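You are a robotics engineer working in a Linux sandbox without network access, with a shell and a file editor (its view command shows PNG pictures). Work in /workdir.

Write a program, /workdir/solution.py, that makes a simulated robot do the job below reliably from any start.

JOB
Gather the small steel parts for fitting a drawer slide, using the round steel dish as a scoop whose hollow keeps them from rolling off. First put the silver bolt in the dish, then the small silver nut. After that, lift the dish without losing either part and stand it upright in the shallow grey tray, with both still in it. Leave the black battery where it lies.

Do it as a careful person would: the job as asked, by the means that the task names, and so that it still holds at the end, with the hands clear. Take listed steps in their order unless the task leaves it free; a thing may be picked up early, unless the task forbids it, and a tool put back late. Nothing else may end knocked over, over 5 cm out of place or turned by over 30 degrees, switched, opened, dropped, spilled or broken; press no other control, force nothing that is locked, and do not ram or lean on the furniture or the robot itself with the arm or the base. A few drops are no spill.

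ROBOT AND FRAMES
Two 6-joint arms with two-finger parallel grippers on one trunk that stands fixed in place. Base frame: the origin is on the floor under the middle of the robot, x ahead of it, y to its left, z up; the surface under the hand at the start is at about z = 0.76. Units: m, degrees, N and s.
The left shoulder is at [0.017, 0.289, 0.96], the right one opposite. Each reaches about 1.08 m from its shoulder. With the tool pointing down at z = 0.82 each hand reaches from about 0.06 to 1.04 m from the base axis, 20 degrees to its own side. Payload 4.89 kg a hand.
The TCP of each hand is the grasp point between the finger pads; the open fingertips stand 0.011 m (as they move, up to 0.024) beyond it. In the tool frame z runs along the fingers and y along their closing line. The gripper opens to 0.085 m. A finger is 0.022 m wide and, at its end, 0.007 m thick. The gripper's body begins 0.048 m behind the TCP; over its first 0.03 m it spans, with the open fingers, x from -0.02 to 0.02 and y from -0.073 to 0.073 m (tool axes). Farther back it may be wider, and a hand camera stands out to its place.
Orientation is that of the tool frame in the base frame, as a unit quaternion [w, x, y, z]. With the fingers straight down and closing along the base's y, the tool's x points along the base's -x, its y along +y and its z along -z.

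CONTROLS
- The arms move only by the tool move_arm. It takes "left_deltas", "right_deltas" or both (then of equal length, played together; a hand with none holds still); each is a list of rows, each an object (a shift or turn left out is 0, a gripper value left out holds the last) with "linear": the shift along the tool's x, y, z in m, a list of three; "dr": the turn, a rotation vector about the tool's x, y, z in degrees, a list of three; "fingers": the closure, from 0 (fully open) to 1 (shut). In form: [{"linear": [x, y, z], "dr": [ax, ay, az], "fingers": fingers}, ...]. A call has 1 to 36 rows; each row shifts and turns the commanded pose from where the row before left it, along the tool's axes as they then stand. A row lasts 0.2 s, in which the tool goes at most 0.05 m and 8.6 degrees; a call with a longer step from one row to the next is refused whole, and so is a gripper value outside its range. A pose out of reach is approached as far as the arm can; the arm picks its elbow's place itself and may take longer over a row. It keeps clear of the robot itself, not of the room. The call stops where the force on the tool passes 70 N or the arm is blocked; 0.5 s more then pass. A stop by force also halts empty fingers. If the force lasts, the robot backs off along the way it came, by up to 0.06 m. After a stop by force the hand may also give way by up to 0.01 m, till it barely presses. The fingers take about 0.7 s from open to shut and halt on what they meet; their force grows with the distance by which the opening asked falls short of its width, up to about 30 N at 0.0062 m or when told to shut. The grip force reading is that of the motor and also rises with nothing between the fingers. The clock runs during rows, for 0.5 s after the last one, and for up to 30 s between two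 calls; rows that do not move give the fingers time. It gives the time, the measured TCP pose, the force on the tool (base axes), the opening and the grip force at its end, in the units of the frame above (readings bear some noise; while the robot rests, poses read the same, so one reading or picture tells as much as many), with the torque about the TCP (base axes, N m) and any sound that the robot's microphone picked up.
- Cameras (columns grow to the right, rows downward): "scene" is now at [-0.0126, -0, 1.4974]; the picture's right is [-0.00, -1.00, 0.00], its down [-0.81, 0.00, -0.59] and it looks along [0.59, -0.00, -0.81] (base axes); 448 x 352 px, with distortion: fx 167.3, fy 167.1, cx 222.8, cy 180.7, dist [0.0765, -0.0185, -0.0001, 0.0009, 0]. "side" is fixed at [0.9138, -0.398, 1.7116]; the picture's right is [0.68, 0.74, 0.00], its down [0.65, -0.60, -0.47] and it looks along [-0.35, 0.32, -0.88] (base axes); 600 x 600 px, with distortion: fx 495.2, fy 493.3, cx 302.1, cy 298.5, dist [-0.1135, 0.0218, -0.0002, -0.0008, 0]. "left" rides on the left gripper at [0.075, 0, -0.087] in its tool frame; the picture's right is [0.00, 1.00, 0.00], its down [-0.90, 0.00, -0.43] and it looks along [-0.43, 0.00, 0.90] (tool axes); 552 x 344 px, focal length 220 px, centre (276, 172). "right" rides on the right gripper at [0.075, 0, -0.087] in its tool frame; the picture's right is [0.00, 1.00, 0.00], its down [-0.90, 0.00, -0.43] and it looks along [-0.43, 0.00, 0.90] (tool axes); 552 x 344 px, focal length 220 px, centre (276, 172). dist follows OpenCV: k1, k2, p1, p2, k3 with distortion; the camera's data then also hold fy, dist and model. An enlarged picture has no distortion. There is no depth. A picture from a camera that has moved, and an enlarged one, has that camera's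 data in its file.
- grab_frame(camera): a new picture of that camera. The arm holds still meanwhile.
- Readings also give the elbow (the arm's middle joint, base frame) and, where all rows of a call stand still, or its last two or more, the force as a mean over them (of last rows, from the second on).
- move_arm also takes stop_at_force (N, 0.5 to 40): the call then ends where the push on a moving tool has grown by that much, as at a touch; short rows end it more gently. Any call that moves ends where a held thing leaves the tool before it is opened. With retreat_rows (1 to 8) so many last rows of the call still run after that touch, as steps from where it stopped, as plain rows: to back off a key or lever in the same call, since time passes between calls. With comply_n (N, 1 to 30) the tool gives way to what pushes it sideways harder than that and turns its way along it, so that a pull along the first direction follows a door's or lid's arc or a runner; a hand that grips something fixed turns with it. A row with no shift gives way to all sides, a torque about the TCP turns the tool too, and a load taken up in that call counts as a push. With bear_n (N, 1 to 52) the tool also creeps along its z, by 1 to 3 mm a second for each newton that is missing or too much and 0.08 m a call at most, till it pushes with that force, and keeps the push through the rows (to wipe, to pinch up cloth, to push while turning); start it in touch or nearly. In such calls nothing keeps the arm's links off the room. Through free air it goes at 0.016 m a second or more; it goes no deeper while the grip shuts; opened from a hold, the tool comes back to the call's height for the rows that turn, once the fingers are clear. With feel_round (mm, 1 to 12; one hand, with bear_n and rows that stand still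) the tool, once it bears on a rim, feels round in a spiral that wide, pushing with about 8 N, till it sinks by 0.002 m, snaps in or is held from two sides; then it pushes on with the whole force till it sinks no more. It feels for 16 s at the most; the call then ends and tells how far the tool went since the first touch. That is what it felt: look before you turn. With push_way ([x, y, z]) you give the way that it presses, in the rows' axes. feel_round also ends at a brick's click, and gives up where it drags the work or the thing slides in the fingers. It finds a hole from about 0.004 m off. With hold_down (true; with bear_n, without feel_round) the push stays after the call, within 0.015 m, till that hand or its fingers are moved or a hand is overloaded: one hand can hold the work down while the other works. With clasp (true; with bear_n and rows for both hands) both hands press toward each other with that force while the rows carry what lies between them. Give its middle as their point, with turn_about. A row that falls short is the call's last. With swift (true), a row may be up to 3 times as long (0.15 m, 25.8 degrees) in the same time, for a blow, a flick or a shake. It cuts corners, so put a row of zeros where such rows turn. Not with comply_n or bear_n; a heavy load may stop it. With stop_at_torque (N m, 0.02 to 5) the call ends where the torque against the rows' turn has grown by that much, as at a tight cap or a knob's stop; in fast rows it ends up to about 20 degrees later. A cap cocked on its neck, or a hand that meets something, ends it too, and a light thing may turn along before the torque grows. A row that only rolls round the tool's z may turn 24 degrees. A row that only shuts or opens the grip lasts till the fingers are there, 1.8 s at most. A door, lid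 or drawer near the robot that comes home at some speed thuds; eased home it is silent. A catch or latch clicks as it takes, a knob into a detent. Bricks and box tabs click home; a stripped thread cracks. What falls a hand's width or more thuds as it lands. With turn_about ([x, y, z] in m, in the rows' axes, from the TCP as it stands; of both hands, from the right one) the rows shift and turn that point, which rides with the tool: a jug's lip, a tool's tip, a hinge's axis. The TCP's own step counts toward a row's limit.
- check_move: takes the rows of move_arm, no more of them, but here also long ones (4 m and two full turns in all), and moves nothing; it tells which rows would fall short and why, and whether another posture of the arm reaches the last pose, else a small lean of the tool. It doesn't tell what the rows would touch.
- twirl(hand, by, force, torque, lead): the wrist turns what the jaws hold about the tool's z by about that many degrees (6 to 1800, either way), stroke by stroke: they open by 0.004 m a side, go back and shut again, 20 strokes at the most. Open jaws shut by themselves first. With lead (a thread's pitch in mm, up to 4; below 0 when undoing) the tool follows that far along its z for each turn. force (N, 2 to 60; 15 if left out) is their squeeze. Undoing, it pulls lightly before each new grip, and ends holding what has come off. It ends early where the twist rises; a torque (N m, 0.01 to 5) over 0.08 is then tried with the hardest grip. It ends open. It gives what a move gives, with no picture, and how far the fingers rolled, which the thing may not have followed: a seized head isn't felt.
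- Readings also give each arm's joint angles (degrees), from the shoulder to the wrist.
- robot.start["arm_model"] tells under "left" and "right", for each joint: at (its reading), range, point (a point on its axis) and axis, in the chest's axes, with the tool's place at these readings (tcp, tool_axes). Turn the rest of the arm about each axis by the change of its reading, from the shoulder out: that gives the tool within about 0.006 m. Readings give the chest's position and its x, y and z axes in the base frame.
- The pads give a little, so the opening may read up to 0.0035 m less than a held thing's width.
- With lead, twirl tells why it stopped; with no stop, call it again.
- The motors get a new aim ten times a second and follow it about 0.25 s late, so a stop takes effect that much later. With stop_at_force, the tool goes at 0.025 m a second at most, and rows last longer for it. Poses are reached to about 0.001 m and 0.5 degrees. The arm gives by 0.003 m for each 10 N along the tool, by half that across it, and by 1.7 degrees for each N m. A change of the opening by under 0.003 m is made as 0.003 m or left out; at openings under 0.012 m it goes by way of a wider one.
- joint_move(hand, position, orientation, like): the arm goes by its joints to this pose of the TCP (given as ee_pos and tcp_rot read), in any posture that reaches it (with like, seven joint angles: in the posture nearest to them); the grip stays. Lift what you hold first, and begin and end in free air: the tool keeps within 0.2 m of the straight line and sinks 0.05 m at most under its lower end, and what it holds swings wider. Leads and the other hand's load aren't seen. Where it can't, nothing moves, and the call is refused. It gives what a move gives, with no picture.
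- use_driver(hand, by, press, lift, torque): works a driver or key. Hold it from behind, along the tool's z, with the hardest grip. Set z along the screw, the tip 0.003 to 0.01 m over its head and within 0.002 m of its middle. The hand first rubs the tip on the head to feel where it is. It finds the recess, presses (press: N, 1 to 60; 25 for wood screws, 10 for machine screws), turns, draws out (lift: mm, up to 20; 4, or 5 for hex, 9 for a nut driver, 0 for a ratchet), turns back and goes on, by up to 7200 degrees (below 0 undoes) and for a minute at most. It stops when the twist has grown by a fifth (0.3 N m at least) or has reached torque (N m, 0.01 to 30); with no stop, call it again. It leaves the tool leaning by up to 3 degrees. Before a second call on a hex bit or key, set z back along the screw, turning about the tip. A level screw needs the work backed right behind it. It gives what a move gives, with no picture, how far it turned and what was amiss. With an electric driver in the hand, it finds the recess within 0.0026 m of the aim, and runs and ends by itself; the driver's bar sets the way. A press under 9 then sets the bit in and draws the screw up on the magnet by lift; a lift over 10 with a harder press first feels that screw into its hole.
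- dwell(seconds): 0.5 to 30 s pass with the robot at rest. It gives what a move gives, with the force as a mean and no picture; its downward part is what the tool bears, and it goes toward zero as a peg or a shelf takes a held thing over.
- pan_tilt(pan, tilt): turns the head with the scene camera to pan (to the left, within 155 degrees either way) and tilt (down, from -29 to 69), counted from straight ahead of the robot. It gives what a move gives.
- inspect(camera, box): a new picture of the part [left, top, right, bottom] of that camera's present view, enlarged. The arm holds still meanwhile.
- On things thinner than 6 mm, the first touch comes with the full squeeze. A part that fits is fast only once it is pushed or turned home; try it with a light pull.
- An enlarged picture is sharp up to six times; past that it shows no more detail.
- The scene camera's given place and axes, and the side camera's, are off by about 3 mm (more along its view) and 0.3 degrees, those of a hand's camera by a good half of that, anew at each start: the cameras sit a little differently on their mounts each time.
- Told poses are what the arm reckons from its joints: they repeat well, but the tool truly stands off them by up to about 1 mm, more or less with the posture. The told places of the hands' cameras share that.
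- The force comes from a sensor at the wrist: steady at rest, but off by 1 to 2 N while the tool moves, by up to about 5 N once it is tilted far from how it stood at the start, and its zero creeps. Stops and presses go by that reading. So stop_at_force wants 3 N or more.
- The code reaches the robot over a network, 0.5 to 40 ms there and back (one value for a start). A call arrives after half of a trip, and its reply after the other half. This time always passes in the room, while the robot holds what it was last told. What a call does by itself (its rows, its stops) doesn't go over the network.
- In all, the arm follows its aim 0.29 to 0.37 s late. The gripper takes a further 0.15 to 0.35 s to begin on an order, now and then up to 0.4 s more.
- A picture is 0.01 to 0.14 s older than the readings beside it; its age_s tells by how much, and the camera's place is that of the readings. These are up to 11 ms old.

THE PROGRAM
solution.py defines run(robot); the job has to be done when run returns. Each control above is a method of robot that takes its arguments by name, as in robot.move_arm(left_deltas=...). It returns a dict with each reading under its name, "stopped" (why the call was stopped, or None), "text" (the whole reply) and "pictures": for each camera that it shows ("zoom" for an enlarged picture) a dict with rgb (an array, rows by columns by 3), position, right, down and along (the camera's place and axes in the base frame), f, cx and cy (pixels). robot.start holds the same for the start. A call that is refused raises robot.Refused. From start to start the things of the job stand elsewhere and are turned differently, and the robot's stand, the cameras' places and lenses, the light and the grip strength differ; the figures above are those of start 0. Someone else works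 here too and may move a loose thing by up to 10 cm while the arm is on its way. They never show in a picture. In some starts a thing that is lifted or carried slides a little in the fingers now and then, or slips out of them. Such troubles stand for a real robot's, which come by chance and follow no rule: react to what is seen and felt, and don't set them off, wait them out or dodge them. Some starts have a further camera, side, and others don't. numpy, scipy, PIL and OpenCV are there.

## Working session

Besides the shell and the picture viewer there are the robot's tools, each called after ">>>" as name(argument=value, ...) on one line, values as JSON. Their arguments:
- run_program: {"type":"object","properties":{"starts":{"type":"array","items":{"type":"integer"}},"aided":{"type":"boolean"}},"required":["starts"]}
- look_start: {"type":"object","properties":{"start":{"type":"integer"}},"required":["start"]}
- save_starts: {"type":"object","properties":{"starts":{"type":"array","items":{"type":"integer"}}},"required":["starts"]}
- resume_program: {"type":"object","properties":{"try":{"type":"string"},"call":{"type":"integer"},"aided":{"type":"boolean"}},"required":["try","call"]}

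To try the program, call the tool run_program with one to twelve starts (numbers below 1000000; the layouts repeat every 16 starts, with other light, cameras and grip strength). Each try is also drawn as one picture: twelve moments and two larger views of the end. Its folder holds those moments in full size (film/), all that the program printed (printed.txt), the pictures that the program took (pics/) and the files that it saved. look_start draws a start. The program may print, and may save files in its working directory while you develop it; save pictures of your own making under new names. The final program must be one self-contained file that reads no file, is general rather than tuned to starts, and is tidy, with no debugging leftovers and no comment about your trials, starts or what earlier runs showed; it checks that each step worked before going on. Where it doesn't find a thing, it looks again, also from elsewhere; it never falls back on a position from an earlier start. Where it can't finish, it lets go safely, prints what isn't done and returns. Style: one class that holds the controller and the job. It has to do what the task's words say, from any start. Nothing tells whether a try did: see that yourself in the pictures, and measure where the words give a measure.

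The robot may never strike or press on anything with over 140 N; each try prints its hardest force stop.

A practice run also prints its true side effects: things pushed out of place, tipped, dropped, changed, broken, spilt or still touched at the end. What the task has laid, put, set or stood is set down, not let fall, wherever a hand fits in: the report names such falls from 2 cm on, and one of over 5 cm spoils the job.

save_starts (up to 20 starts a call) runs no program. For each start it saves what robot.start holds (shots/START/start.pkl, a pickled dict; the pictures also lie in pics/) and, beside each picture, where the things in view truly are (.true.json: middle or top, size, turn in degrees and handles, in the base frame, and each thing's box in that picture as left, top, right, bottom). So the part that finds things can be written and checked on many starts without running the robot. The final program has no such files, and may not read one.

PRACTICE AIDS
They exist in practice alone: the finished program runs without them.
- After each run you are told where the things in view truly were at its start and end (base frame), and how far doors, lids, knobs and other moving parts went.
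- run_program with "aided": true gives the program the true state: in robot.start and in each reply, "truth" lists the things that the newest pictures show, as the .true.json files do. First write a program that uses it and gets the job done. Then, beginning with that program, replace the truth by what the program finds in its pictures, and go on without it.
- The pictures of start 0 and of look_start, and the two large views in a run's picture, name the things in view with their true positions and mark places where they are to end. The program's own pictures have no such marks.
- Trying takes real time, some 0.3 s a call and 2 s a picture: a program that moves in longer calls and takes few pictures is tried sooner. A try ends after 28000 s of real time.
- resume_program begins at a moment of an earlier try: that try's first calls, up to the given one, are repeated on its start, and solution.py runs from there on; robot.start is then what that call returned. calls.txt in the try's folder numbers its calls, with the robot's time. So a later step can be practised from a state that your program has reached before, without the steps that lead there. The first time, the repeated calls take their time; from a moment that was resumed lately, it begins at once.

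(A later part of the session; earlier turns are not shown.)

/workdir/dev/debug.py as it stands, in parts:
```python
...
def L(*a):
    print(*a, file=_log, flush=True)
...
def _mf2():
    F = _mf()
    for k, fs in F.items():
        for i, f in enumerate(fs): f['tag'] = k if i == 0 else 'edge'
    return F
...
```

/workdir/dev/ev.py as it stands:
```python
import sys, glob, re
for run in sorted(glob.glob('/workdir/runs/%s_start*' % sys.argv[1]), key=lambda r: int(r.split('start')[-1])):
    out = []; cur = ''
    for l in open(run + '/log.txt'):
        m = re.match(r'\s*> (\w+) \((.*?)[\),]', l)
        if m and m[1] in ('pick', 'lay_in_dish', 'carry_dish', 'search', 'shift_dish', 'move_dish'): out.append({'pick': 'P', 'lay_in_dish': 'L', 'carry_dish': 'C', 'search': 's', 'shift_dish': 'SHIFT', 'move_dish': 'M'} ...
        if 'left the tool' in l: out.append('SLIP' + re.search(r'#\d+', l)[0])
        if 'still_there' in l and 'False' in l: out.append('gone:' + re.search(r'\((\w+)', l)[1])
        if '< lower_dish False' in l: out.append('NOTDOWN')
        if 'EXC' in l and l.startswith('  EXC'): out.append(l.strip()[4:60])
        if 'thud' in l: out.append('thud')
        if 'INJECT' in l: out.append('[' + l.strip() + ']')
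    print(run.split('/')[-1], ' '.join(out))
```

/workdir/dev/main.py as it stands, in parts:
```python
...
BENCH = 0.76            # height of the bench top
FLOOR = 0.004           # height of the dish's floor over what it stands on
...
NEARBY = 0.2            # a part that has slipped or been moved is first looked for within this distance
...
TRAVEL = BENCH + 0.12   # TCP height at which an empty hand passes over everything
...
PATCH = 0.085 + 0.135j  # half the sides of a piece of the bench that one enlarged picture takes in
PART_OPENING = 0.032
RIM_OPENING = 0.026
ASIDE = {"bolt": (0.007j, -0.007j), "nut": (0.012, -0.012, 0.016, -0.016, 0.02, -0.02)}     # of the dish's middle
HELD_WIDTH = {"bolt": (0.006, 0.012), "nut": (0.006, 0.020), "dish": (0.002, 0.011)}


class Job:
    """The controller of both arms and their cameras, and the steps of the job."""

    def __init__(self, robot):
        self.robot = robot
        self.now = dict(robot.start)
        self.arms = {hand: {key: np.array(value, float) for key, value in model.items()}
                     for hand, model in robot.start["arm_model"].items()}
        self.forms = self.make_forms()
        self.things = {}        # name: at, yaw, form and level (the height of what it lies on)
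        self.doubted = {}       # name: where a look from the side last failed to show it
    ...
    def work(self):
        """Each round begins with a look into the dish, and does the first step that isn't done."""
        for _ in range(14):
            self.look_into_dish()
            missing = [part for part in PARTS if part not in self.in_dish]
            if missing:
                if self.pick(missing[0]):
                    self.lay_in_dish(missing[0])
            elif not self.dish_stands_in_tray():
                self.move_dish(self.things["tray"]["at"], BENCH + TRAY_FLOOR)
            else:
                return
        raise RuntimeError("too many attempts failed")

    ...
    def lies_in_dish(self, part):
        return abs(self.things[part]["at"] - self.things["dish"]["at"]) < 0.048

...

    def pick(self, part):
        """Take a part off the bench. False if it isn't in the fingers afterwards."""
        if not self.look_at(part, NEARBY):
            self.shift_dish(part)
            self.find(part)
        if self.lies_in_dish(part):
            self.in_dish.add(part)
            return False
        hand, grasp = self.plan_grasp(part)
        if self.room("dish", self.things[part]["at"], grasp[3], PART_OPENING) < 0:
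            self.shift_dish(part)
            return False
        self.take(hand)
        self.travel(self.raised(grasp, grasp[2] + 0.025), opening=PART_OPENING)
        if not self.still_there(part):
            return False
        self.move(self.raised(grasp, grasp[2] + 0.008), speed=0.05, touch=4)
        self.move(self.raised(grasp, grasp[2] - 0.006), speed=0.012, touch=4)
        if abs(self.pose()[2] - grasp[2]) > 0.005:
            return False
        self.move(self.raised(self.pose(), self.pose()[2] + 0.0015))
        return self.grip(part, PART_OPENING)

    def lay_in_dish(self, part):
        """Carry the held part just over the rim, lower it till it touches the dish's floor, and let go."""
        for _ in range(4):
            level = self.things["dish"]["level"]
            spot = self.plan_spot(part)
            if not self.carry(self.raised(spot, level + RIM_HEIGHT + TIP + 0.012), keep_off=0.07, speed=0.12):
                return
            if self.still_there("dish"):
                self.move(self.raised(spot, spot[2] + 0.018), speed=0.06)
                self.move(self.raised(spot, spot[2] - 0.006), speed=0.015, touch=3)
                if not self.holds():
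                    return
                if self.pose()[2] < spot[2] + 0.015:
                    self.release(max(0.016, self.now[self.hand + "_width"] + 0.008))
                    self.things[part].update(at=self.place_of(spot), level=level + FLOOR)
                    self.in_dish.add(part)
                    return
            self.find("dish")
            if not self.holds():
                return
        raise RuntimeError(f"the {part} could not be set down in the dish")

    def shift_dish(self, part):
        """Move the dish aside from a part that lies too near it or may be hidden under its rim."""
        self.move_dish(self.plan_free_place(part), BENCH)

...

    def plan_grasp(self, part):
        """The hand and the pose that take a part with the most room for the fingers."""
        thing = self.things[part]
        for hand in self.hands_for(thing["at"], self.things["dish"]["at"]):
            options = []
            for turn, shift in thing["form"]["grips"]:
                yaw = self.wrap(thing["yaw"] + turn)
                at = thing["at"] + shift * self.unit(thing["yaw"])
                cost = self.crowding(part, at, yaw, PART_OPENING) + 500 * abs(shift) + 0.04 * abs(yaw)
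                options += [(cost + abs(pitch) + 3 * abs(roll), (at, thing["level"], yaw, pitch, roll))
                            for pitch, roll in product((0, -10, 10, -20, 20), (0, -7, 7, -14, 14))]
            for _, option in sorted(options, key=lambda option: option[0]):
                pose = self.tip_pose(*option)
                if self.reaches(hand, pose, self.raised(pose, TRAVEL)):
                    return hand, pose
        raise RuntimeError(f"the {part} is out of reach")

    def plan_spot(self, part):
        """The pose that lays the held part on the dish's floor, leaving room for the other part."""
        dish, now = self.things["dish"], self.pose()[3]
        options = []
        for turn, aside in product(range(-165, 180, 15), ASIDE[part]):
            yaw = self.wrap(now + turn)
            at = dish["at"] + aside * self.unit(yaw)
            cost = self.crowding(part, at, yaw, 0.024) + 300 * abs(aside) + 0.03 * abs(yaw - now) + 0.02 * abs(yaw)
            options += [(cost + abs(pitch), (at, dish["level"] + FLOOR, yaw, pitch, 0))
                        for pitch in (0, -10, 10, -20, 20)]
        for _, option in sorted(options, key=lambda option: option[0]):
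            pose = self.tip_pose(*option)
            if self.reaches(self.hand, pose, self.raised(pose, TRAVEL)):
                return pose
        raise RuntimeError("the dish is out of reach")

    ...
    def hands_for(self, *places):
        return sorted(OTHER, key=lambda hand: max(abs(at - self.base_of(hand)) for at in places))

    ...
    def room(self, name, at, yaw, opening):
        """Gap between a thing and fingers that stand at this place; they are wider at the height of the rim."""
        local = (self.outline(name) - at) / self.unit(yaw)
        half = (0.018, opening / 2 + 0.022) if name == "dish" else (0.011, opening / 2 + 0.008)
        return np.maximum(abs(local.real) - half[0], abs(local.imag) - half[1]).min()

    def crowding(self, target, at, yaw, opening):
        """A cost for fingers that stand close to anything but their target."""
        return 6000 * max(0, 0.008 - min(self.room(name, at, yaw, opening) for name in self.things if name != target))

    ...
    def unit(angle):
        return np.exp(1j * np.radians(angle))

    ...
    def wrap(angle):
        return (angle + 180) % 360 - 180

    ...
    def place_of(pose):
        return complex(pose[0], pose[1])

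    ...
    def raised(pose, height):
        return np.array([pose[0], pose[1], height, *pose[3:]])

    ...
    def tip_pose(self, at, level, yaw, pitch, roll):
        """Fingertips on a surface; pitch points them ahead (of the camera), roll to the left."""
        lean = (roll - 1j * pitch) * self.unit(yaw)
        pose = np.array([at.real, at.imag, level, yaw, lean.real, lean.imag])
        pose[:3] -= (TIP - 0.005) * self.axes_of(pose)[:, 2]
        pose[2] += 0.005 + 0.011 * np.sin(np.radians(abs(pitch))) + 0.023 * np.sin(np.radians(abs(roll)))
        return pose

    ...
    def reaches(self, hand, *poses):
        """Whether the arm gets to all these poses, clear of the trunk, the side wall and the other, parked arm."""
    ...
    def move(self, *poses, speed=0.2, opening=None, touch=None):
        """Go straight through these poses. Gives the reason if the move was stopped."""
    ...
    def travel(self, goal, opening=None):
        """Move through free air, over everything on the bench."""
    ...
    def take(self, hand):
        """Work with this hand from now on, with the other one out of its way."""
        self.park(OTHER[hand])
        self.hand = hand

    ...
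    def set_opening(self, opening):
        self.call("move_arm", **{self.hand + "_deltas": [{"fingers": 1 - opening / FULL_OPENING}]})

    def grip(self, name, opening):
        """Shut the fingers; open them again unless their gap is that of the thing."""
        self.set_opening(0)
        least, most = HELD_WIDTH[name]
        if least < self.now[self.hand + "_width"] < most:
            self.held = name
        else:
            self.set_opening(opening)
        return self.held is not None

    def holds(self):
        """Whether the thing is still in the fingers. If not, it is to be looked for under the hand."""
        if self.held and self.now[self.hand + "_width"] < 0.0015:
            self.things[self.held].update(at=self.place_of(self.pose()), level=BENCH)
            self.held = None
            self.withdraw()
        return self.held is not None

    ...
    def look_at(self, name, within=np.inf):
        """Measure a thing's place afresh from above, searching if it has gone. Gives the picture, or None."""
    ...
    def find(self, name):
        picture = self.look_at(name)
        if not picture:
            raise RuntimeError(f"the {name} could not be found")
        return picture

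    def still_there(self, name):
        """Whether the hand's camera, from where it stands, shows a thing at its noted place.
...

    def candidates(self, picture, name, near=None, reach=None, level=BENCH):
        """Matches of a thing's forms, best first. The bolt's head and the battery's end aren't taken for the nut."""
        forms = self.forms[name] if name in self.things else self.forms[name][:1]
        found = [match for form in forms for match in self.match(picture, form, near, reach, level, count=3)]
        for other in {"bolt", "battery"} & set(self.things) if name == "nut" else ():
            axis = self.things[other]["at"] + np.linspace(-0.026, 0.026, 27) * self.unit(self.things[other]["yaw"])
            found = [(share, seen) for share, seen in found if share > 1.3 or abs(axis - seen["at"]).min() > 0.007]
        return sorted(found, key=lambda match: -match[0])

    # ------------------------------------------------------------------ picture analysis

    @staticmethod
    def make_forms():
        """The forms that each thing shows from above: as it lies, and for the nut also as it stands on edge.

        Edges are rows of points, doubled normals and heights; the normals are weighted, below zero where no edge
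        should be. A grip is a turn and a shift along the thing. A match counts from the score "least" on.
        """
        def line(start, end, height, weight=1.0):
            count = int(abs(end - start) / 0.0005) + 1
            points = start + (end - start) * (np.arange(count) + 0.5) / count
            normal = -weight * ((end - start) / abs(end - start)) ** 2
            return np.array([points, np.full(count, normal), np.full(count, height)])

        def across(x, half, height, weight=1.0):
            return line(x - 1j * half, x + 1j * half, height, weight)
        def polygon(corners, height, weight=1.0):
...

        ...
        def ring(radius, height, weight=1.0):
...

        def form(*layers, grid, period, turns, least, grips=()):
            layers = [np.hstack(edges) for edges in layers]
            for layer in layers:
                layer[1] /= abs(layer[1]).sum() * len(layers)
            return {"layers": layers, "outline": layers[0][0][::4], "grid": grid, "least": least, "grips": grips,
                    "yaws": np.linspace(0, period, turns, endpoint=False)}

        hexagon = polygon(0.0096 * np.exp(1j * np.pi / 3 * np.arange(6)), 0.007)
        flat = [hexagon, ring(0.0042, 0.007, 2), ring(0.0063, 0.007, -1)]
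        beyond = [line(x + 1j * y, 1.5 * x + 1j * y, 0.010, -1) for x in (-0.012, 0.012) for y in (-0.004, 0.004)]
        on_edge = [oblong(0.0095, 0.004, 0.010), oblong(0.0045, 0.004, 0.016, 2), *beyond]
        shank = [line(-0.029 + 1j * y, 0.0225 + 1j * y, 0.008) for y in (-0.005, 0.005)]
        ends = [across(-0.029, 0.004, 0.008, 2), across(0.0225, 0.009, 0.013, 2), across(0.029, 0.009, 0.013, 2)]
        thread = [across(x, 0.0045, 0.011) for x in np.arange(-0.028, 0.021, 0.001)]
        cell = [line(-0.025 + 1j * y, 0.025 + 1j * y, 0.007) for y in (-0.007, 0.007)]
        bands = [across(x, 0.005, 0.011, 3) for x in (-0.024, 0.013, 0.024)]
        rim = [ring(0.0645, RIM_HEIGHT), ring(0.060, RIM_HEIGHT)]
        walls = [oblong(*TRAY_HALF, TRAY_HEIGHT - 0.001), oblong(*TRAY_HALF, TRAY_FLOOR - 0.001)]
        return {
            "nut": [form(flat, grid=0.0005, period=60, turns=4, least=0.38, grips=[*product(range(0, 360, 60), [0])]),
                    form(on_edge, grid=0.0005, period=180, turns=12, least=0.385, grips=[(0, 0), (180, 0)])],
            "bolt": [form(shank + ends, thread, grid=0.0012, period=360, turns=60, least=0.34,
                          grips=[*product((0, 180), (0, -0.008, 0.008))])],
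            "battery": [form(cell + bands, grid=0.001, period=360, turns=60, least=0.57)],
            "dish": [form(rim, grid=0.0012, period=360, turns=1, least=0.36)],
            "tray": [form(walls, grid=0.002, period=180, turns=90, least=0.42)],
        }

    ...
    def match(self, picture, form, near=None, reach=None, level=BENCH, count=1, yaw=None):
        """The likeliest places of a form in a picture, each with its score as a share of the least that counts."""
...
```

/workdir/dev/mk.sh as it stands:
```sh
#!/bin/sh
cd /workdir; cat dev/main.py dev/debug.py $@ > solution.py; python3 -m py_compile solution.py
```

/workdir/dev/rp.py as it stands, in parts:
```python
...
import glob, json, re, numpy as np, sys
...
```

```bash
cd /workdir/dev && cp main.py main_v5.py && python3 - <<'EOF'
s = open('main.py').read()
def rep(old, new):
    global s
    assert s.count(old) == 1, (s.count(old), old)
    s = s.replace(old, new)
def between(a, b, new):
    global s
    i = s.index(a); j = s.index(b, i)
    s = s[:i] + new + s[j:]

rep('PART_OPENING = 0.032\n', '')
between('HELD_WIDTH = ', '\n\nclass Job', '')
rep('for _ in range(14):', 'for _ in range(20):')
between('    def pick(self, part):', '    def lay_in_dish', '''    def pick(self, part):
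        """Take a part off the bench, or out of the dish if it has fallen in. False if it isn't held afterwards."""
        if not self.look_at(part, NEARBY):
            self.shift_dish(part)
            self.find(part)
        if self.lies_in_dish(part):
            self.things[part]["level"] = self.things["dish"]["level"] + FLOOR
            self.in_dish.add(part)
        hand, grasp, opening = self.plan_grasp(part)
        if self.room("dish", self.place_of(grasp), grasp[3], opening) < 0:
            if part not in self.in_dish:
                self.shift_dish(part)
            return False
        self.take(hand)
        self.travel(self.raised(grasp, grasp[2] + 0.025), opening=opening)
        if not self.still_there(part):
            return False
        self.move(self.raised(grasp, grasp[2] + 0.008), speed=0.05, touch=4)
        self.move(self.raised(grasp, grasp[2] - 0.006), speed=0.012, touch=4)
        if abs(self.pose()[2] - grasp[2]) > 0.005:
            return False
        self.move(self.raised(self.pose(), self.pose()[2] + 0.0015))
        return self.grip(part, opening)

''')
rep('''touches the dish's floor, and let go."""
''', '''touches the dish's floor, and let go."""
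        self.in_dish.discard(part)
''')
between('    def plan_grasp(self, part):', '    def plan_spot', '''    def plan_grasp(self, part):
        """The hand, the pose and the opening that take a part with the most room for the fingers."""
        thing = self.things[part]
        for hand in self.hands_for(thing["at"], self.things["dish"]["at"]):
            options = []
            for (turn, shift), play in product(thing["form"]["grips"], (0.017, 0.009)):
                yaw, opening = self.wrap(thing["yaw"] + turn), thing["form"]["width"] + play
                at = thing["at"] + shift * self.unit(thing["yaw"])
                cost = self.crowding(part, at, yaw, opening) + 500 * abs(shift) + 0.04 * abs(yaw) - 2000 * play
                options += [(cost + abs(pitch) + 3 * abs(roll), (at, thing["level"], yaw, pitch, roll), opening)
                            for pitch, roll in product((0, -10, 10, -20, 20), (0, -7, 7, -14, 14))]
            for _, option, opening in sorted(options, key=lambda option: option[0]):
                pose = self.tip_pose(*option)
                if self.reaches(hand, pose, self.raised(pose, TRAVEL)):
                    return hand, pose, opening
        raise RuntimeError(f"the {part} is out of reach")

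''')
rep('''        least, most = HELD_WIDTH[name]
        if least < self.now[self.hand + "_width"] < most:
''', '''        if abs(self.now[self.hand + "_width"] - self.things[name]["form"]["width"]) < 0.004:
''')
between('    def candidates(self', '    # ------------------------------------------------------------------ picture analysis', '''    def candidates(self, picture, name, near=None, reach=None, level=BENCH):
        """Matches of a thing's forms, best first, without those that another thing explains."""
        forms = self.forms[name] if name in self.things else self.forms[name][:1]
        found = [match for form in forms for match in self.match(picture, form, near, reach, level, count=3)]
        if name == "bolt" and len(forms) > 1:       # a bolt on its head looks much like the nut
            for rival, nut in self.match(picture, self.forms["nut"][0], near, reach, level, count=3):
                found = [(share, seen) for share, seen in found if share > rival or abs(seen["at"] - nut["at"]) > 0.007]
        if name == "nut":                           # so do the ends of the bolt and of the battery
            for other in {"bolt", "battery"} & set(self.things):
                rival = self.things[other]
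                half = abs(rival["form"]["outline"]).max() - 0.003
                axis = rival["at"] + np.linspace(-half, half, 27) * self.unit(rival["yaw"])
                found = [(share, seen) for share, seen in found if share > 1.3 or abs(axis - seen["at"]).min() > 0.007]
        return sorted(found, key=lambda match: -match[0])

''')
rep('''from above: as it lies, and for the nut also as it stands on edge.''', '''from above: as it lies and, for the parts, as they may land after a fall.''')
rep('''should be. A grip is a turn and a shift along the thing. A match counts from the score "least" on.
''', '''should be. A match counts from the score "least" on. A grip is a turn and a shift along the thing, and
        "width" is the gap between the fingers that hold it.
''')
rep('''        def form(*layers, grid, period, turns, least, grips=()):''', '''        def hexagon(radius, height):
            return polygon(radius * np.exp(1j * np.pi / 3 * np.arange(6)), height)

        def form(*layers, grid, period, turns, least, grips=(), width=None):''')
rep('''"least": least, "grips": grips,
                    "yaws": np.linspace(0, period, turns, endpoint=False)}''', '''"least": least,
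                    "yaws": np.linspace(0, period, turns, endpoint=False), "grips": grips, "width": width}''')
rep('''        hexagon = polygon(0.0096 * np.exp(1j * np.pi / 3 * np.arange(6)), 0.007)
        flat = [hexagon, ring''', '''        flat = [hexagon(0.0096, 0.007), ring''')
rep('''        cell = [line(''', '''        on_head = [hexagon(0.0098, 0.006), ring(0.0043, 0.058, 1.5)]
        cell = [line(''')
between('        return {\n            "nut": [form(', '            "battery": [', '''        by_flats = [(turn, 0) for turn in range(0, 360, 60)]
        by_sides = [*product((0, 180), (0, -0.008, 0.008))]
        return {
            "nut": [form(flat, grid=0.0005, period=60, turns=4, least=0.38, grips=by_flats, width=0.016),
                    form(on_edge, grid=0.0005, period=180, turns=12, least=0.385, grips=by_sides[::3], width=0.008)],
            "bolt": [form(shank + ends, thread, grid=0.0012, period=360, turns=60, least=0.34, grips=by_sides,
                          width=0.0095),
                     form(on_head, grid=0.0005, period=60, turns=4, least=0.42, grips=by_flats, width=0.0165)],
''')
rep('turns=1, least=0.36)]', 'turns=1, least=0.36, width=0.007)]')
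open('main.py', 'w').write(s)
d = open('debug.py').read()
d = d.replace("k if i == 0 else 'edge'", "k if i == 0 else 'edge' if k == 'nut' else 'head'")
open('debug.py', 'w').write(d)
EOF
awk 'length > 120 {print FILENAME": "FNR}' main.py
cat > f_in.py <<'EOF'


# ---- fault injection: let a part fall into the dish, at times head first
_rng = np.random.default_rng()
_todo = {'bolt': 1, 'nut': 1}
_carry = Job.carry
def _carry2(self, goal, keep_off, speed):
    if _todo.get(self.held):
        _todo[self.held] -= 1
        d = _rng.uniform(0.0, 0.05)
        dish = self.things['dish']['at']; now = self.place_of(self.pose())
        at = dish + d * (now - dish) / abs(now - dish)
        L('INJECT', self.held, 'd=%.3f' % d)
        _carry(self, np.array([at.real, at.imag, *goal[2:]]), keep_off, speed)
        if self.holds():
            self.set_opening(self.now[self.hand + '_width'] + 0.006); self.set_opening(0)
        return self.holds()
    return _carry(self, goal, keep_off, speed)
Job.carry = _carry2
EOF
cd /workdir && sh dev/mk.sh dev/f_in.py; grep -h "rows.* w 0.0[01]" runs/01[345]*/log.txt | grep " 1 rows" | grep -o " w 0.0[01][0-9]*" | sort | uniq -c | tr '\n' ' '
```

```text
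      1  w 0.0054       2  w 0.0055       4  w 0.0056       4  w 0.0057       1  w 0.0058       1  w 0.0059       5  w 0.006       3  w 0.0061       1  w 0.0063       1  w 0.0064       1  w 0.0065       6  w 0.0067       5  w 0.0068       2  w 0.0069       2  w 0.0071       3  w 0.0072       1  w 0.0073       2  w 0.0075       1  w 0.0076       3  w 0.0077       4  w 0.0079      10  w 0.008       5  w 0.0081       1  w 0.0082       1  w 0.0084       1  w 0.0091      11  w 0.0095      21  w 0.0096      15  w 0.0097       4  w 0.0099       2  w 0.0101       1  w 0.0108       5  w 0.0129       1  w 0.0156       7  w 0.0159      19  w 0.016      10  w 0.0161       5  w 0.0163       2  w 0.0164       2  w 0.0165       3  w 0.0171       7  w 0.0179       9  w 0.018       4  w 0.0181       1  w 0.0183       7  w 0.0184       2  w 0.0185 
```

>>> run_program(starts=[32,33,34,35,36,37,39,40,41,42,44,45], aided=true)

```text
start 32: the program ran to its end; ended at 151 s after 129 calls; force stops 0; side effects: none; picture: runs/016_start32/film.png
truly, at the start (base frame, m): bolt middle [0.58, -0.262, 0.769], turned -144.0 degrees; steel dish middle [0.743, -0.215, 0.784], turned -171.0 degrees; nut middle [0.647, -0.382, 0.764], turned 150.0 degrees; bench tray top [0.694, 0.336, 0.763], turned -54.0 degrees; old tape strip middle [0.623, -0.485, 0.763]; bench tray middle [0.694, 0.336, 0.771], turned -54.0 degrees; battery middle [0.834, -0.03, 0.767], turned -90.0 degrees
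truly, at the end (base frame, m): bolt middle [0.691, 0.346, 0.775], turned 19.0 degrees; steel dish middle [0.695, 0.334, 0.787], turned -173.0 degrees; nut middle [0.705, 0.317, 0.771], turned 174.0 degrees; bench tray top [0.694, 0.336, 0.763], turned -54.0 degrees
Done: the dish stands in the tray with the bolt and the nut in it.

start 33: the program ran to its end; ended at 133 s after 117 calls; force stops 0; side effects: p bolt was dropped, not set down; p nut was dropped, not set down; bolt was let fall 5 cm into its place; nut was let fall 5 cm into its place; picture: runs/016_start33/film.png
truly, at the start (base frame, m): bolt middle [0.55, -0.427, 0.769], turned -12.0 degrees; steel dish middle [0.452, -0.134, 0.784], turned -84.0 degrees; nut middle [0.79, -0.149, 0.764], turned 11.0 degrees; bench tray top [0.596, 0.168, 0.763], turned -71.0 degrees; bench tray middle [0.596, 0.168, 0.771], turned -71.0 degrees; old tape strip middle [0.673, -0.535, 0.763]; battery middle [0.78, -0.199, 0.767], turned -90.0 degrees
truly, at the end (base frame, m): bolt middle [0.596, 0.175, 0.773], turned 40.0 degrees; steel dish middle [0.596, 0.167, 0.787], turned -85.0 degrees; nut middle [0.627, 0.172, 0.775], turned -165.0 degrees; bench tray top [0.596, 0.168, 0.763], turned -71.0 degrees
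Done: the dish stands in the tray with the bolt and the nut in it.

start 34: the program ran to its end; ended at 146 s after 127 calls; force stops 0; side effects: bolt was let fall 2 cm into its place; picture: runs/016_start34/film.png
truly, at the start (base frame, m): bolt middle [0.39, -0.129, 0.769], turned 73.0 degrees; steel dish middle [0.533, 0.005, 0.784], turned -32.0 degrees; nut middle [0.544, -0.295, 0.764], turned 85.0 degrees; bench tray top [0.668, 0.411, 0.763], turned 170.0 degrees; bench tray middle [0.668, 0.411, 0.771], turned 170.0 degrees; battery middle [0.66, -0.03, 0.767], turned -90.0 degrees; old tape strip middle [0.623, -0.485, 0.763]
truly, at the end (base frame, m): bolt middle [0.693, 0.417, 0.773], turned -74.0 degrees; steel dish middle [0.669, 0.409, 0.787], turned -30.0 degrees; nut middle [0.66, 0.399, 0.771], turned 55.0 degrees; bench tray top [0.668, 0.411, 0.763], turned 170.0 degrees
Done: the dish stands in the tray with the bolt and the nut in it.

start 35: the program ran to its end; ended at 1154 s after 881 calls; force stops 0; side effects: p bolt on the floor; picture: runs/016_start35/film.png
truly, at the start (base frame, m): bolt middle [0.338, -0.138, 0.769], turned 117.0 degrees; steel dish middle [0.485, -0.01, 0.784], turned 38.0 degrees; nut middle [0.625, -0.172, 0.764], turned -48.0 degrees; bench tray top [0.411, 0.254, 0.763], turned 132.0 degrees; bench tray middle [0.411, 0.254, 0.771], turned 132.0 degrees; battery middle [0.605, -0.03, 0.767], turned -90.0 degrees; old tape strip middle [0.573, -0.485, 0.763]
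truly, at the end (base frame, m): bolt middle [0.164, -0.121, 0.006], turned 73.0 degrees; steel dish middle [0.65, 0.106, 0.784], turned 40.0 degrees; nut middle [0.625, -0.172, 0.764], turned -48.0 degrees; bench tray top [0.411, 0.254, 0.763], turned 132.0 degrees
Not done: the bolt in the dish, the nut in the dish, the dish in the tray (the bolt could not be found).

start 36: the program ran to its end; ended at 177 s after 149 calls; force stops 0; side effects: p nut was dropped, not set down; nut was let fall 6 cm into its place; picture: runs/016_start36/film.png
truly, at the start (base frame, m): bolt middle [0.361, 0.117, 0.769], turned -51.0 degrees; steel dish middle [0.422, -0.09, 0.784], turned 79.0 degrees; nut middle [0.77, -0.144, 0.764], turned -82.0 degrees; bench tray top [0.455, 0.339, 0.763], turned 147.0 degrees; bench tray middle [0.455, 0.339, 0.771], turned 147.0 degrees; battery middle [0.68, 0.069, 0.767], turned -90.0 degrees
truly, at the end (base frame, m): bolt middle [0.451, 0.347, 0.776], turned 38.0 degrees; steel dish middle [0.452, 0.337, 0.787], turned 69.0 degrees; nut middle [0.482, 0.331, 0.771], turned -115.0 degrees; bench tray top [0.455, 0.339, 0.763], turned 147.0 degrees
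Done: the dish stands in the tray with the bolt and the nut in it.

start 37: the program ran to its end; ended at 128 s after 116 calls; force stops 0; side effects: p nut was dropped, not set down; nut was let fall 5 cm into its place; picture: runs/016_start37/film.png
truly, at the start (base frame, m): bolt middle [0.359, -0.24, 0.769], turned -117.0 degrees; steel dish middle [0.55, -0.12, 0.784], turned -70.0 degrees; nut middle [0.8, -0.345, 0.764], turned 58.0 degrees; bench tray top [0.43, 0.182, 0.763], turned -67.0 degrees; old tape strip middle [0.573, -0.435, 0.763]; bench tray middle [0.43, 0.182, 0.771], turned -67.0 degrees; battery middle [0.68, -0.091, 0.767], turned -90.0 degrees
truly, at the end (base frame, m): bolt middle [0.424, 0.188, 0.774], turned -127.0 degrees; steel dish middle [0.43, 0.184, 0.787], turned -70.0 degrees; nut middle [0.459, 0.163, 0.775], turned 107.0 degrees; bench tray top [0.43, 0.182, 0.763], turned -67.0 degrees
Done: the dish stands in the tray with the bolt and the nut in it.

start 39: the program ran to its end; ended at 156 s after 146 calls; force stops 0; side effects: nut was let fall 4 cm into its place; picture: runs/016_start39/film.png
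truly, at the start (base frame, m): bolt middle [0.417, 0.034, 0.769], turned -22.0 degrees; steel dish middle [0.534, 0.2, 0.784], turned 109.0 degrees; nut middle [0.447, -0.109, 0.764], turned -31.0 degrees; bench tray top [0.854, 0.444, 0.763], turned 166.0 degrees; bench tray middle [0.854, 0.444, 0.771], turned 166.0 degrees
truly, at the end (base frame, m): bolt middle [0.863, 0.454, 0.773], turned -60.0 degrees; steel dish middle [0.854, 0.448, 0.787], turned 68.0 degrees; nut middle [0.831, 0.423, 0.771], turned 29.0 degrees; bench tray top [0.854, 0.444, 0.763], turned 166.0 degrees
Done: the dish stands in the tray with the bolt and the nut in it.

start 40: the program ran to its end; ended at 127 s after 122 calls; force stops 0; side effects: p bolt was dropped, not set down; bolt was let fall 5 cm into its place; nut was let fall 5 cm into its place; picture: runs/016_start40/film.png
truly, at the start (base frame, m): bolt middle [0.533, -0.197, 0.769], turned 19.0 degrees; steel dish middle [0.739, -0.289, 0.784], turned -157.0 degrees; nut middle [0.394, -0.307, 0.764], turned -76.0 degrees; bench tray top [0.59, 0.055, 0.763], turned 53.0 degrees; bench tray middle [0.59, 0.055, 0.771], turned 53.0 degrees; battery middle [0.73, -0.146, 0.767], turned -90.0 degrees; old tape strip middle [0.623, -0.485, 0.763]
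truly, at the end (base frame, m): bolt middle [0.593, 0.062, 0.774], turned 50.0 degrees; steel dish middle [0.591, 0.053, 0.787], turned -159.0 degrees; nut middle [0.572, 0.076, 0.771], turned -157.0 degrees; bench tray top [0.59, 0.055, 0.763], turned 53.0 degrees
Done: the dish stands in the tray with the bolt and the nut in it.

start 41: the program ran to its end; ended at 544 s after 477 calls; force stops 0; side effects: p bolt was dropped, not set down; p nut was dropped, not set down; bolt was let fall 5 cm into its place; nut was let fall 5 cm into its place; picture: runs/016_start41/film.png
truly, at the start (base frame, m): bolt middle [0.491, -0.381, 0.769], turned -57.0 degrees; steel dish middle [0.61, 0.033, 0.784], turned -136.0 degrees; nut middle [0.891, -0.113, 0.764], turned 155.0 degrees; bench tray top [0.803, 0.344, 0.763], turned 94.0 degrees; old tape strip middle [0.673, -0.535, 0.763]; bench tray middle [0.803, 0.344, 0.771], turned 94.0 degrees; battery middle [0.78, -0.022, 0.767], turned -90.0 degrees
truly, at the end (base frame, m): bolt middle [0.808, 0.341, 0.772], turned -80.0 degrees; steel dish middle [0.806, 0.345, 0.787], turned -140.0 degrees; nut middle [0.821, 0.341, 0.771], turned 97.0 degrees; bench tray top [0.803, 0.344, 0.763], turned 94.0 degrees
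Done: the dish stands in the tray with the bolt and the nut in it.

start 42: the program ran to its end; ended at 244 s after 213 calls; force stops 0; side effects: none; picture: runs/016_start42/film.png
truly, at the start (base frame, m): bolt middle [0.454, -0.379, 0.769], turned 98.0 degrees; steel dish middle [0.517, -0.041, 0.784], turned 76.0 degrees; nut middle [0.469, -0.297, 0.764], turned -72.0 degrees; bench tray top [0.745, 0.334, 0.763], turned -165.0 degrees; old tape strip middle [0.673, -0.485, 0.763]; bench tray middle [0.745, 0.334, 0.771], turned -165.0 degrees; battery middle [0.659, -0.03, 0.767], turned -90.0 degrees
truly, at the end (base frame, m): bolt middle [0.749, 0.344, 0.772], turned 156.0 degrees; steel dish middle [0.749, 0.335, 0.787], turned 71.0 degrees; nut middle [0.735, 0.318, 0.771], turned -1.0 degrees; bench tray top [0.745, 0.334, 0.763], turned -165.0 degrees
Done: the dish stands in the tray with the bolt and the nut in it.

start 44: the program ran to its end; ended at 208 s after 205 calls; force stops 0; side effects: none; picture: runs/016_start44/film.png
truly, at the start (base frame, m): bolt middle [0.438, -0.216, 0.769], turned 178.0 degrees; steel dish middle [0.617, -0.079, 0.784], turned -173.0 degrees; nut middle [0.802, -0.39, 0.764], turned 10.0 degrees; bench tray top [0.768, 0.218, 0.763], turned 118.0 degrees; old tape strip middle [0.673, -0.535, 0.763]; bench tray middle [0.768, 0.218, 0.771], turned 118.0 degrees
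truly, at the end (base frame, m): bolt middle [0.771, 0.225, 0.772], turned 152.0 degrees; steel dish middle [0.765, 0.217, 0.787], turned -174.0 degrees; nut middle [0.757, 0.196, 0.771], turned -60.0 degrees; bench tray top [0.768, 0.218, 0.763], turned 118.0 degrees
Done: the dish stands in the tray with the bolt and the nut in it.

start 45: the program ran to its end; ended at 159 s after 147 calls; force stops 0; side effects: none; picture: runs/016_start45/film.png
truly, at the start (base frame, m): bolt middle [0.631, -0.49, 0.769], turned -175.0 degrees; steel dish middle [0.462, -0.406, 0.784], turned -41.0 degrees; nut middle [0.633, -0.359, 0.764], turned 142.0 degrees; bench tray top [0.629, 0.082, 0.763], turned 41.0 degrees; bench tray middle [0.629, 0.082, 0.771], turned 41.0 degrees; battery middle [0.68, -0.196, 0.767], turned -90.0 degrees; old tape strip middle [0.573, -0.485, 0.763]
truly, at the end (base frame, m): bolt middle [0.633, 0.087, 0.775], turned 103.0 degrees; steel dish middle [0.627, 0.084, 0.787], turned -117.0 degrees; nut middle [0.607, 0.085, 0.771], turned 62.0 degrees; bench tray top [0.629, 0.082, 0.763], turned 41.0 degrees
Done: the dish stands in the tray with the bolt and the nut in it.
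```

```bash
cd /workdir && python3 dev/ev.py 016 | sed 's/INJECT //g; s/s:dish //' | cut -c1-230; echo; awk '/> lay_in_dish \(bolt/{f=1} f' runs/016_start35/log.txt | cut -c1-170 | head -9; for s in 33 36 37 39 40 41; do echo "== $s"; awk '/INJECT/{f=1;c=0} f&&/> pick/{c++} c==1&&/^> (pick|look_into|lay)/{if(!/pick/)f=0} f&&c==1' runs/016_start$s/log.txt | grep -E "^> pick|^< pick|still_there|^  #.*(stopped| 1 rows)" | cut -c1-105; done
```

```text
016_start32 P:bolt L:bolt [bolt d=0.042] P:bolt s:bolt L:bolt P:nut L:nut [nut d=0.005] P:nut L:nut M:0.69
016_start33 P:bolt L:bolt [bolt d=0.035] P:bolt s:bolt L:bolt P:nut L:nut [nut d=0.004] P:nut M:0.59
016_start34 P:bolt L:bolt [bolt d=0.042] P:bolt s:bolt P:nut L:nut [nut d=0.026] P:nut L:nut M:0.66
016_start35 P:bolt L:bolt [bolt d=0.026] SLIP#52 P:bolt L:bolt SLIP#69 thud P:bolt s:bolt SHIFT:bolt M:0.50 s:bolt RuntimeError('the bolt could not be found') s: P:bolt s:bolt SHIFT:bolt M:0.57 s:bolt RuntimeError('the bolt could 
016_start36 P:bolt L:bolt [bolt d=0.035] P:bolt L:bolt P:nut L:nut [nut d=0.041] P:nut M:0.45
016_start37 P:bolt L:bolt [bolt d=0.003] P:bolt L:bolt P:nut L:nut [nut d=0.043] P:nut M:0.43
016_start39 P:bolt L:bolt [bolt d=0.019] SLIP#63 P:bolt s:bolt L:bolt P:nut L:nut [nut d=0.001] P:nut s:nut M:0.85
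016_start40 P:bolt L:bolt [bolt d=0.023] P:bolt L:bolt P:nut L:nut [nut d=0.011] P:nut M:0.59
016_start41 P:bolt gone:bolt P:bolt s:bolt L:bolt [bolt d=0.011] P:bolt L:bolt P:nut L:nut [nut d=0.024] P:nut s:nut SHIFT:nut M:0.54 s:nut RuntimeError('the nut could not be found') s: P:nut s:nut SHIFT:nut M:0.61 s:nut M:0.80
016_start42 P:bolt L:bolt [bolt d=0.034] P:bolt s:bolt SHIFT:bolt M:0.54 s:bolt L:bolt P:nut gone:nut P:nut s:nut L:nut [nut d=0.023] P:nut L:nut M:0.74
016_start44 P:bolt L:bolt [bolt d=0.014] SLIP#55 P:bolt s:bolt gone:bolt P:bolt s:bolt L:bolt SLIP#96 P:bolt s:bolt L:bolt P:nut L:nut [nut d=0.032] SLIP#139 P:nut s:nut L:nut SLIP#164 P:nut L:nut M:0.76
016_start45 P:bolt L:bolt [bolt d=0.009] SLIP#72 P:bolt L:bolt P:nut L:nut [nut d=0.002] P:nut L:nut M:0.62

> lay_in_dish (bolt)  t=50.9
INJECT bolt d=0.026
  detour ((0.3363,-0.1384), (0.4639,-0.0273), 0.070) -> None
  #52 t=52.3 r 11 rows [0.3564 -0.1204 0.8454 -61 0 0] w 0.0 F [-0.2, -0.5, 0.0] stopped in row 5 (right hand): the held thing left the tool; the commanded 
     TRUE bolt [0.322, -0.129, 0.768] 109.0 60
  #53 t=53.3 r 2 rows [0.3564 -0.1201 0.8805 -61 0 -0] w 0.0 F [1.0, 0.1, -0.7] 
> look_into_dish ()  t=53.3
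  > look_at (dish)  t=53.3
    #54 t=55.6 r 8 rows [0.5251 -0.0096 0.9497 0 -0 0] w 0.0847 F [0.2, -0.2, -0.5] 
== 33
> pick (bolt)  t=47.7
  still_there (bolt) -> True
  #62 t=59.5 r 6 rows [0.4475 -0.1260 0.7876 44 -0 -0] w 0.0268 F [0.2, 0.1, 1.3] stopped in row 6 (right
  #63 t=60.4 r 1 rows [0.4474 -0.1260 0.7887 44 -0 -0] w 0.0268 F [0.2, 0.0, 0.2] 
  #64 t=61.9 r 1 rows [0.4475 -0.1260 0.7887 44 -0 -0] w 0.0096 F [0.3, 0.0, 0.5] 
< pick True
> pick (nut)  t=96.3
< pick False
== 36
> pick (bolt)  t=97.3
  still_there (bolt) -> True
  #97 t=110.4 r 6 rows [0.4264 -0.0947 0.7878 48 0 0] w 0.0264 F [0.2, 0.0, 0.7] stopped in row 6 (right 
  #98 t=111.2 r 1 rows [0.4262 -0.0949 0.7889 48 0 0] w 0.0264 F [-0.1, -0.1, 0.4] 
  #99 t=112.5 r 1 rows [0.4262 -0.0949 0.7889 48 0 0] w 0.0096 F [-0.2, -0.3, 0.2] 
< pick True
> pick (nut)  t=142.8
< pick False
== 37
> pick (bolt)  t=59.2
  still_there (bolt) -> True
  #65 t=65.9 r 6 rows [0.5444 -0.1315 0.7880 58 -0 -0] w 0.0273 F [-0.1, 0.2, 1.0] stopped in row 6 (righ
  #66 t=66.8 r 1 rows [0.5441 -0.1316 0.7888 58 -0 -0] w 0.0273 F [0.0, 0.4, 0.4] 
  #67 t=68.2 r 1 rows [0.5440 -0.1316 0.7888 58 -0 -0] w 0.0101 F [-0.2, 0.4, 0.4] 
< pick True
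> pick (nut)  t=97.8
< pick False
== 39
> pick (bolt)  t=74.3
  still_there (bolt) -> True
  #84 t=85.6 l 6 rows [0.5426 0.2223 0.7879 -24 -0 -0] w 0.0185 F [0.5, 0.0, 0.6] stopped in row 6 (left 
  #85 t=86.5 l 1 rows [0.5425 0.2224 0.7890 -24 -0 -0] w 0.0185 F [0.4, 0.1, 0.4] 
  #86 t=87.7 l 1 rows [0.5425 0.2224 0.7891 -24 -0 -0] w 0.01 F [0.3, 0.1, 0.5] 
< pick True
> pick (nut)  t=118.2
< pick False
== 40
> pick (bolt)  t=55.1
  still_there (bolt) -> True
  #68 t=63.1 r 6 rows [0.7478 -0.2952 0.7875 55 -0 0] w 0.0268 F [0.0, -0.3, 0.5] stopped in row 6 (right
  #69 t=63.9 r 1 rows [0.7479 -0.2952 0.7881 55 -0 -0] w 0.0268 F [-0.3, 0.2, -0.4] 
  #70 t=65.4 r 1 rows [0.7481 -0.2952 0.7883 55 -0 -0] w 0.0101 F [-1.0, 0.5, 0.1] 
< pick True
> pick (nut)  t=94.6
< pick False
== 41
> pick (bolt)  t=89.7
  still_there (bolt) -> True
  #96 t=103.9 l 6 rows [0.6330 0.0353 0.7885 -72 0 0] w 0.018 F [0.4, 0.4, 0.7] stopped in row 6 (left ha
  #97 t=104.7 l 1 rows [0.6329 0.0354 0.7895 -72 0 0] w 0.018 F [0.6, 0.6, 0.2] 
  #98 t=106.2 l 1 rows [0.6329 0.0354 0.7896 -72 0 0] w 0.0095 F [0.4, 0.7, -0.2] 
< pick True
> pick (nut)  t=143.5
      still_there (dish) -> True
```

```bash
cd /workdir && awk '/INJECT nut/{f=1} f' runs/016_start41/log.txt | grep -v "^ *#" | cut -c1-185 | sed -n '3,5p;10,15p'; awk '/INJECT bolt/{f=1} f' runs/016_start42/log.txt | grep -v "^ *#" | cut -c1-185 | sed -n '3,16p' | grep -v "look_\|dish,"; a=$(awk '/INJECT nut/{f=1} f' runs/016_start41/log.txt | grep -o "pic#[0-9]*, nut" | head -1 | tr -dc 0-9); b=$(awk '/INJECT bolt/{f=1} f' runs/016_start42/log.txt | grep -o "pic#[0-9]*, bolt" | head -1 | tr -dc 0-9); c=$(awk '/INJECT nut/{f=1} f' runs/016_start39/log.txt | grep -o "pic#[0-9]*, nut" | head -1 | tr -dc 0-9);  d=$(awk '/INJECT bolt/{f=1} f' runs/016_start34/log.txt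 | grep -o "pic#[0-9]*, bolt" | head -1 | tr -dc 0-9); cd dev; python3 rp.py 4 0.6 016_start41 $a 016_start42 $b 016_start39 $c 016_start34 $d
```

```text
     TRUE nut [0.63, 0.021, 0.827] -159.0 1
     TRUE bolt [0.613, 0.034, 0.769] -74.0 172
     TRUE nut [0.624, 0.034, 0.772] 99.0 44
  match (pic#125, bolt, (0.6089,0.0305), 0.045, 0.764, 3, None) -> ((1.927, bolt (0.6114,0.0298) 106), (0.522, bolt (0.6179,-0.0128) 2), (0.501, bolt (0.5946,0.0641) 121))
  match (pic#125, head, (0.6089,0.0305), 0.045, 0.764, 3, None) -> ((0.338, head (0.6128,0.0025) 57), (0.404, head (0.6233,0.0314) 37), (0.358, head (0.6062,0.0504) 4))
  match (pic#125, nut, (0.6089,0.0305), 0.045, 0.764, 3, None) -> ((0.423, nut (0.6051,0.0545) 35), (0.408, nut (0.6256,0.0321) 30), (0.356, nut (0.6192,0.0041) -2))
> pick (nut)  t=143.5
  > look_at (nut, 0.200)  t=143.5
    match (pic#128, nut, (0.6318,0.0214), 0.030, 0.760, 3, None) -> ((0.475, nut (0.6261,0.0323) 39), (0.375, nut (0.6204,0.0033) 18), (0.260, nut (0.6272,0.0216) -1))
     TRUE bolt [0.51, -0.075, 0.83] 99.0 0
     TRUE bolt [0.502, -0.087, 0.793] 100.0 73
     TRUE steel dish [0.517, -0.042, 0.784] 76.0 0
> pick (bolt)  t=65.9
    match (pic#59, bolt, (0.5090,-0.0724), 0.030, 0.760, 3, None) -> ((0.672, bolt (0.5288,-0.0793) 192), (0.306, bolt (0.4994,-0.0507) 234), (0.294, bolt (0.4969,-0.0975) 326))
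    match (pic#59, head, (0.5090,-0.0724), 0.030, 0.760, 3, None) -> ((0.341, head (0.5039,-0.1005) 1), (-0.012, head (0.4920,-0.0760) 12), (0.207, head (0.5142,-0.1010) 44))
    match (pic#59, nut, (0.5090,-0.0724), 0.030, 0.760, 3, None) -> ((0.457, nut (0.5005,-0.0750) 20), (0.317, nut (0.5134,-0.0992) 15), (0.308, nut (0.4899,-0.0952) 14))
    > search ((bolt), (0.5090,-0.0724), 0.200)  t=67.1
      match (pic#62, bolt, None, None, 0.760, 3, None) -> ((0.600, bolt (0.5438,-0.0734) 33), (0.473, bolt (0.5570,-0.0383) 287), (0.506, bolt (0.5533,-0.1229) 110))
```

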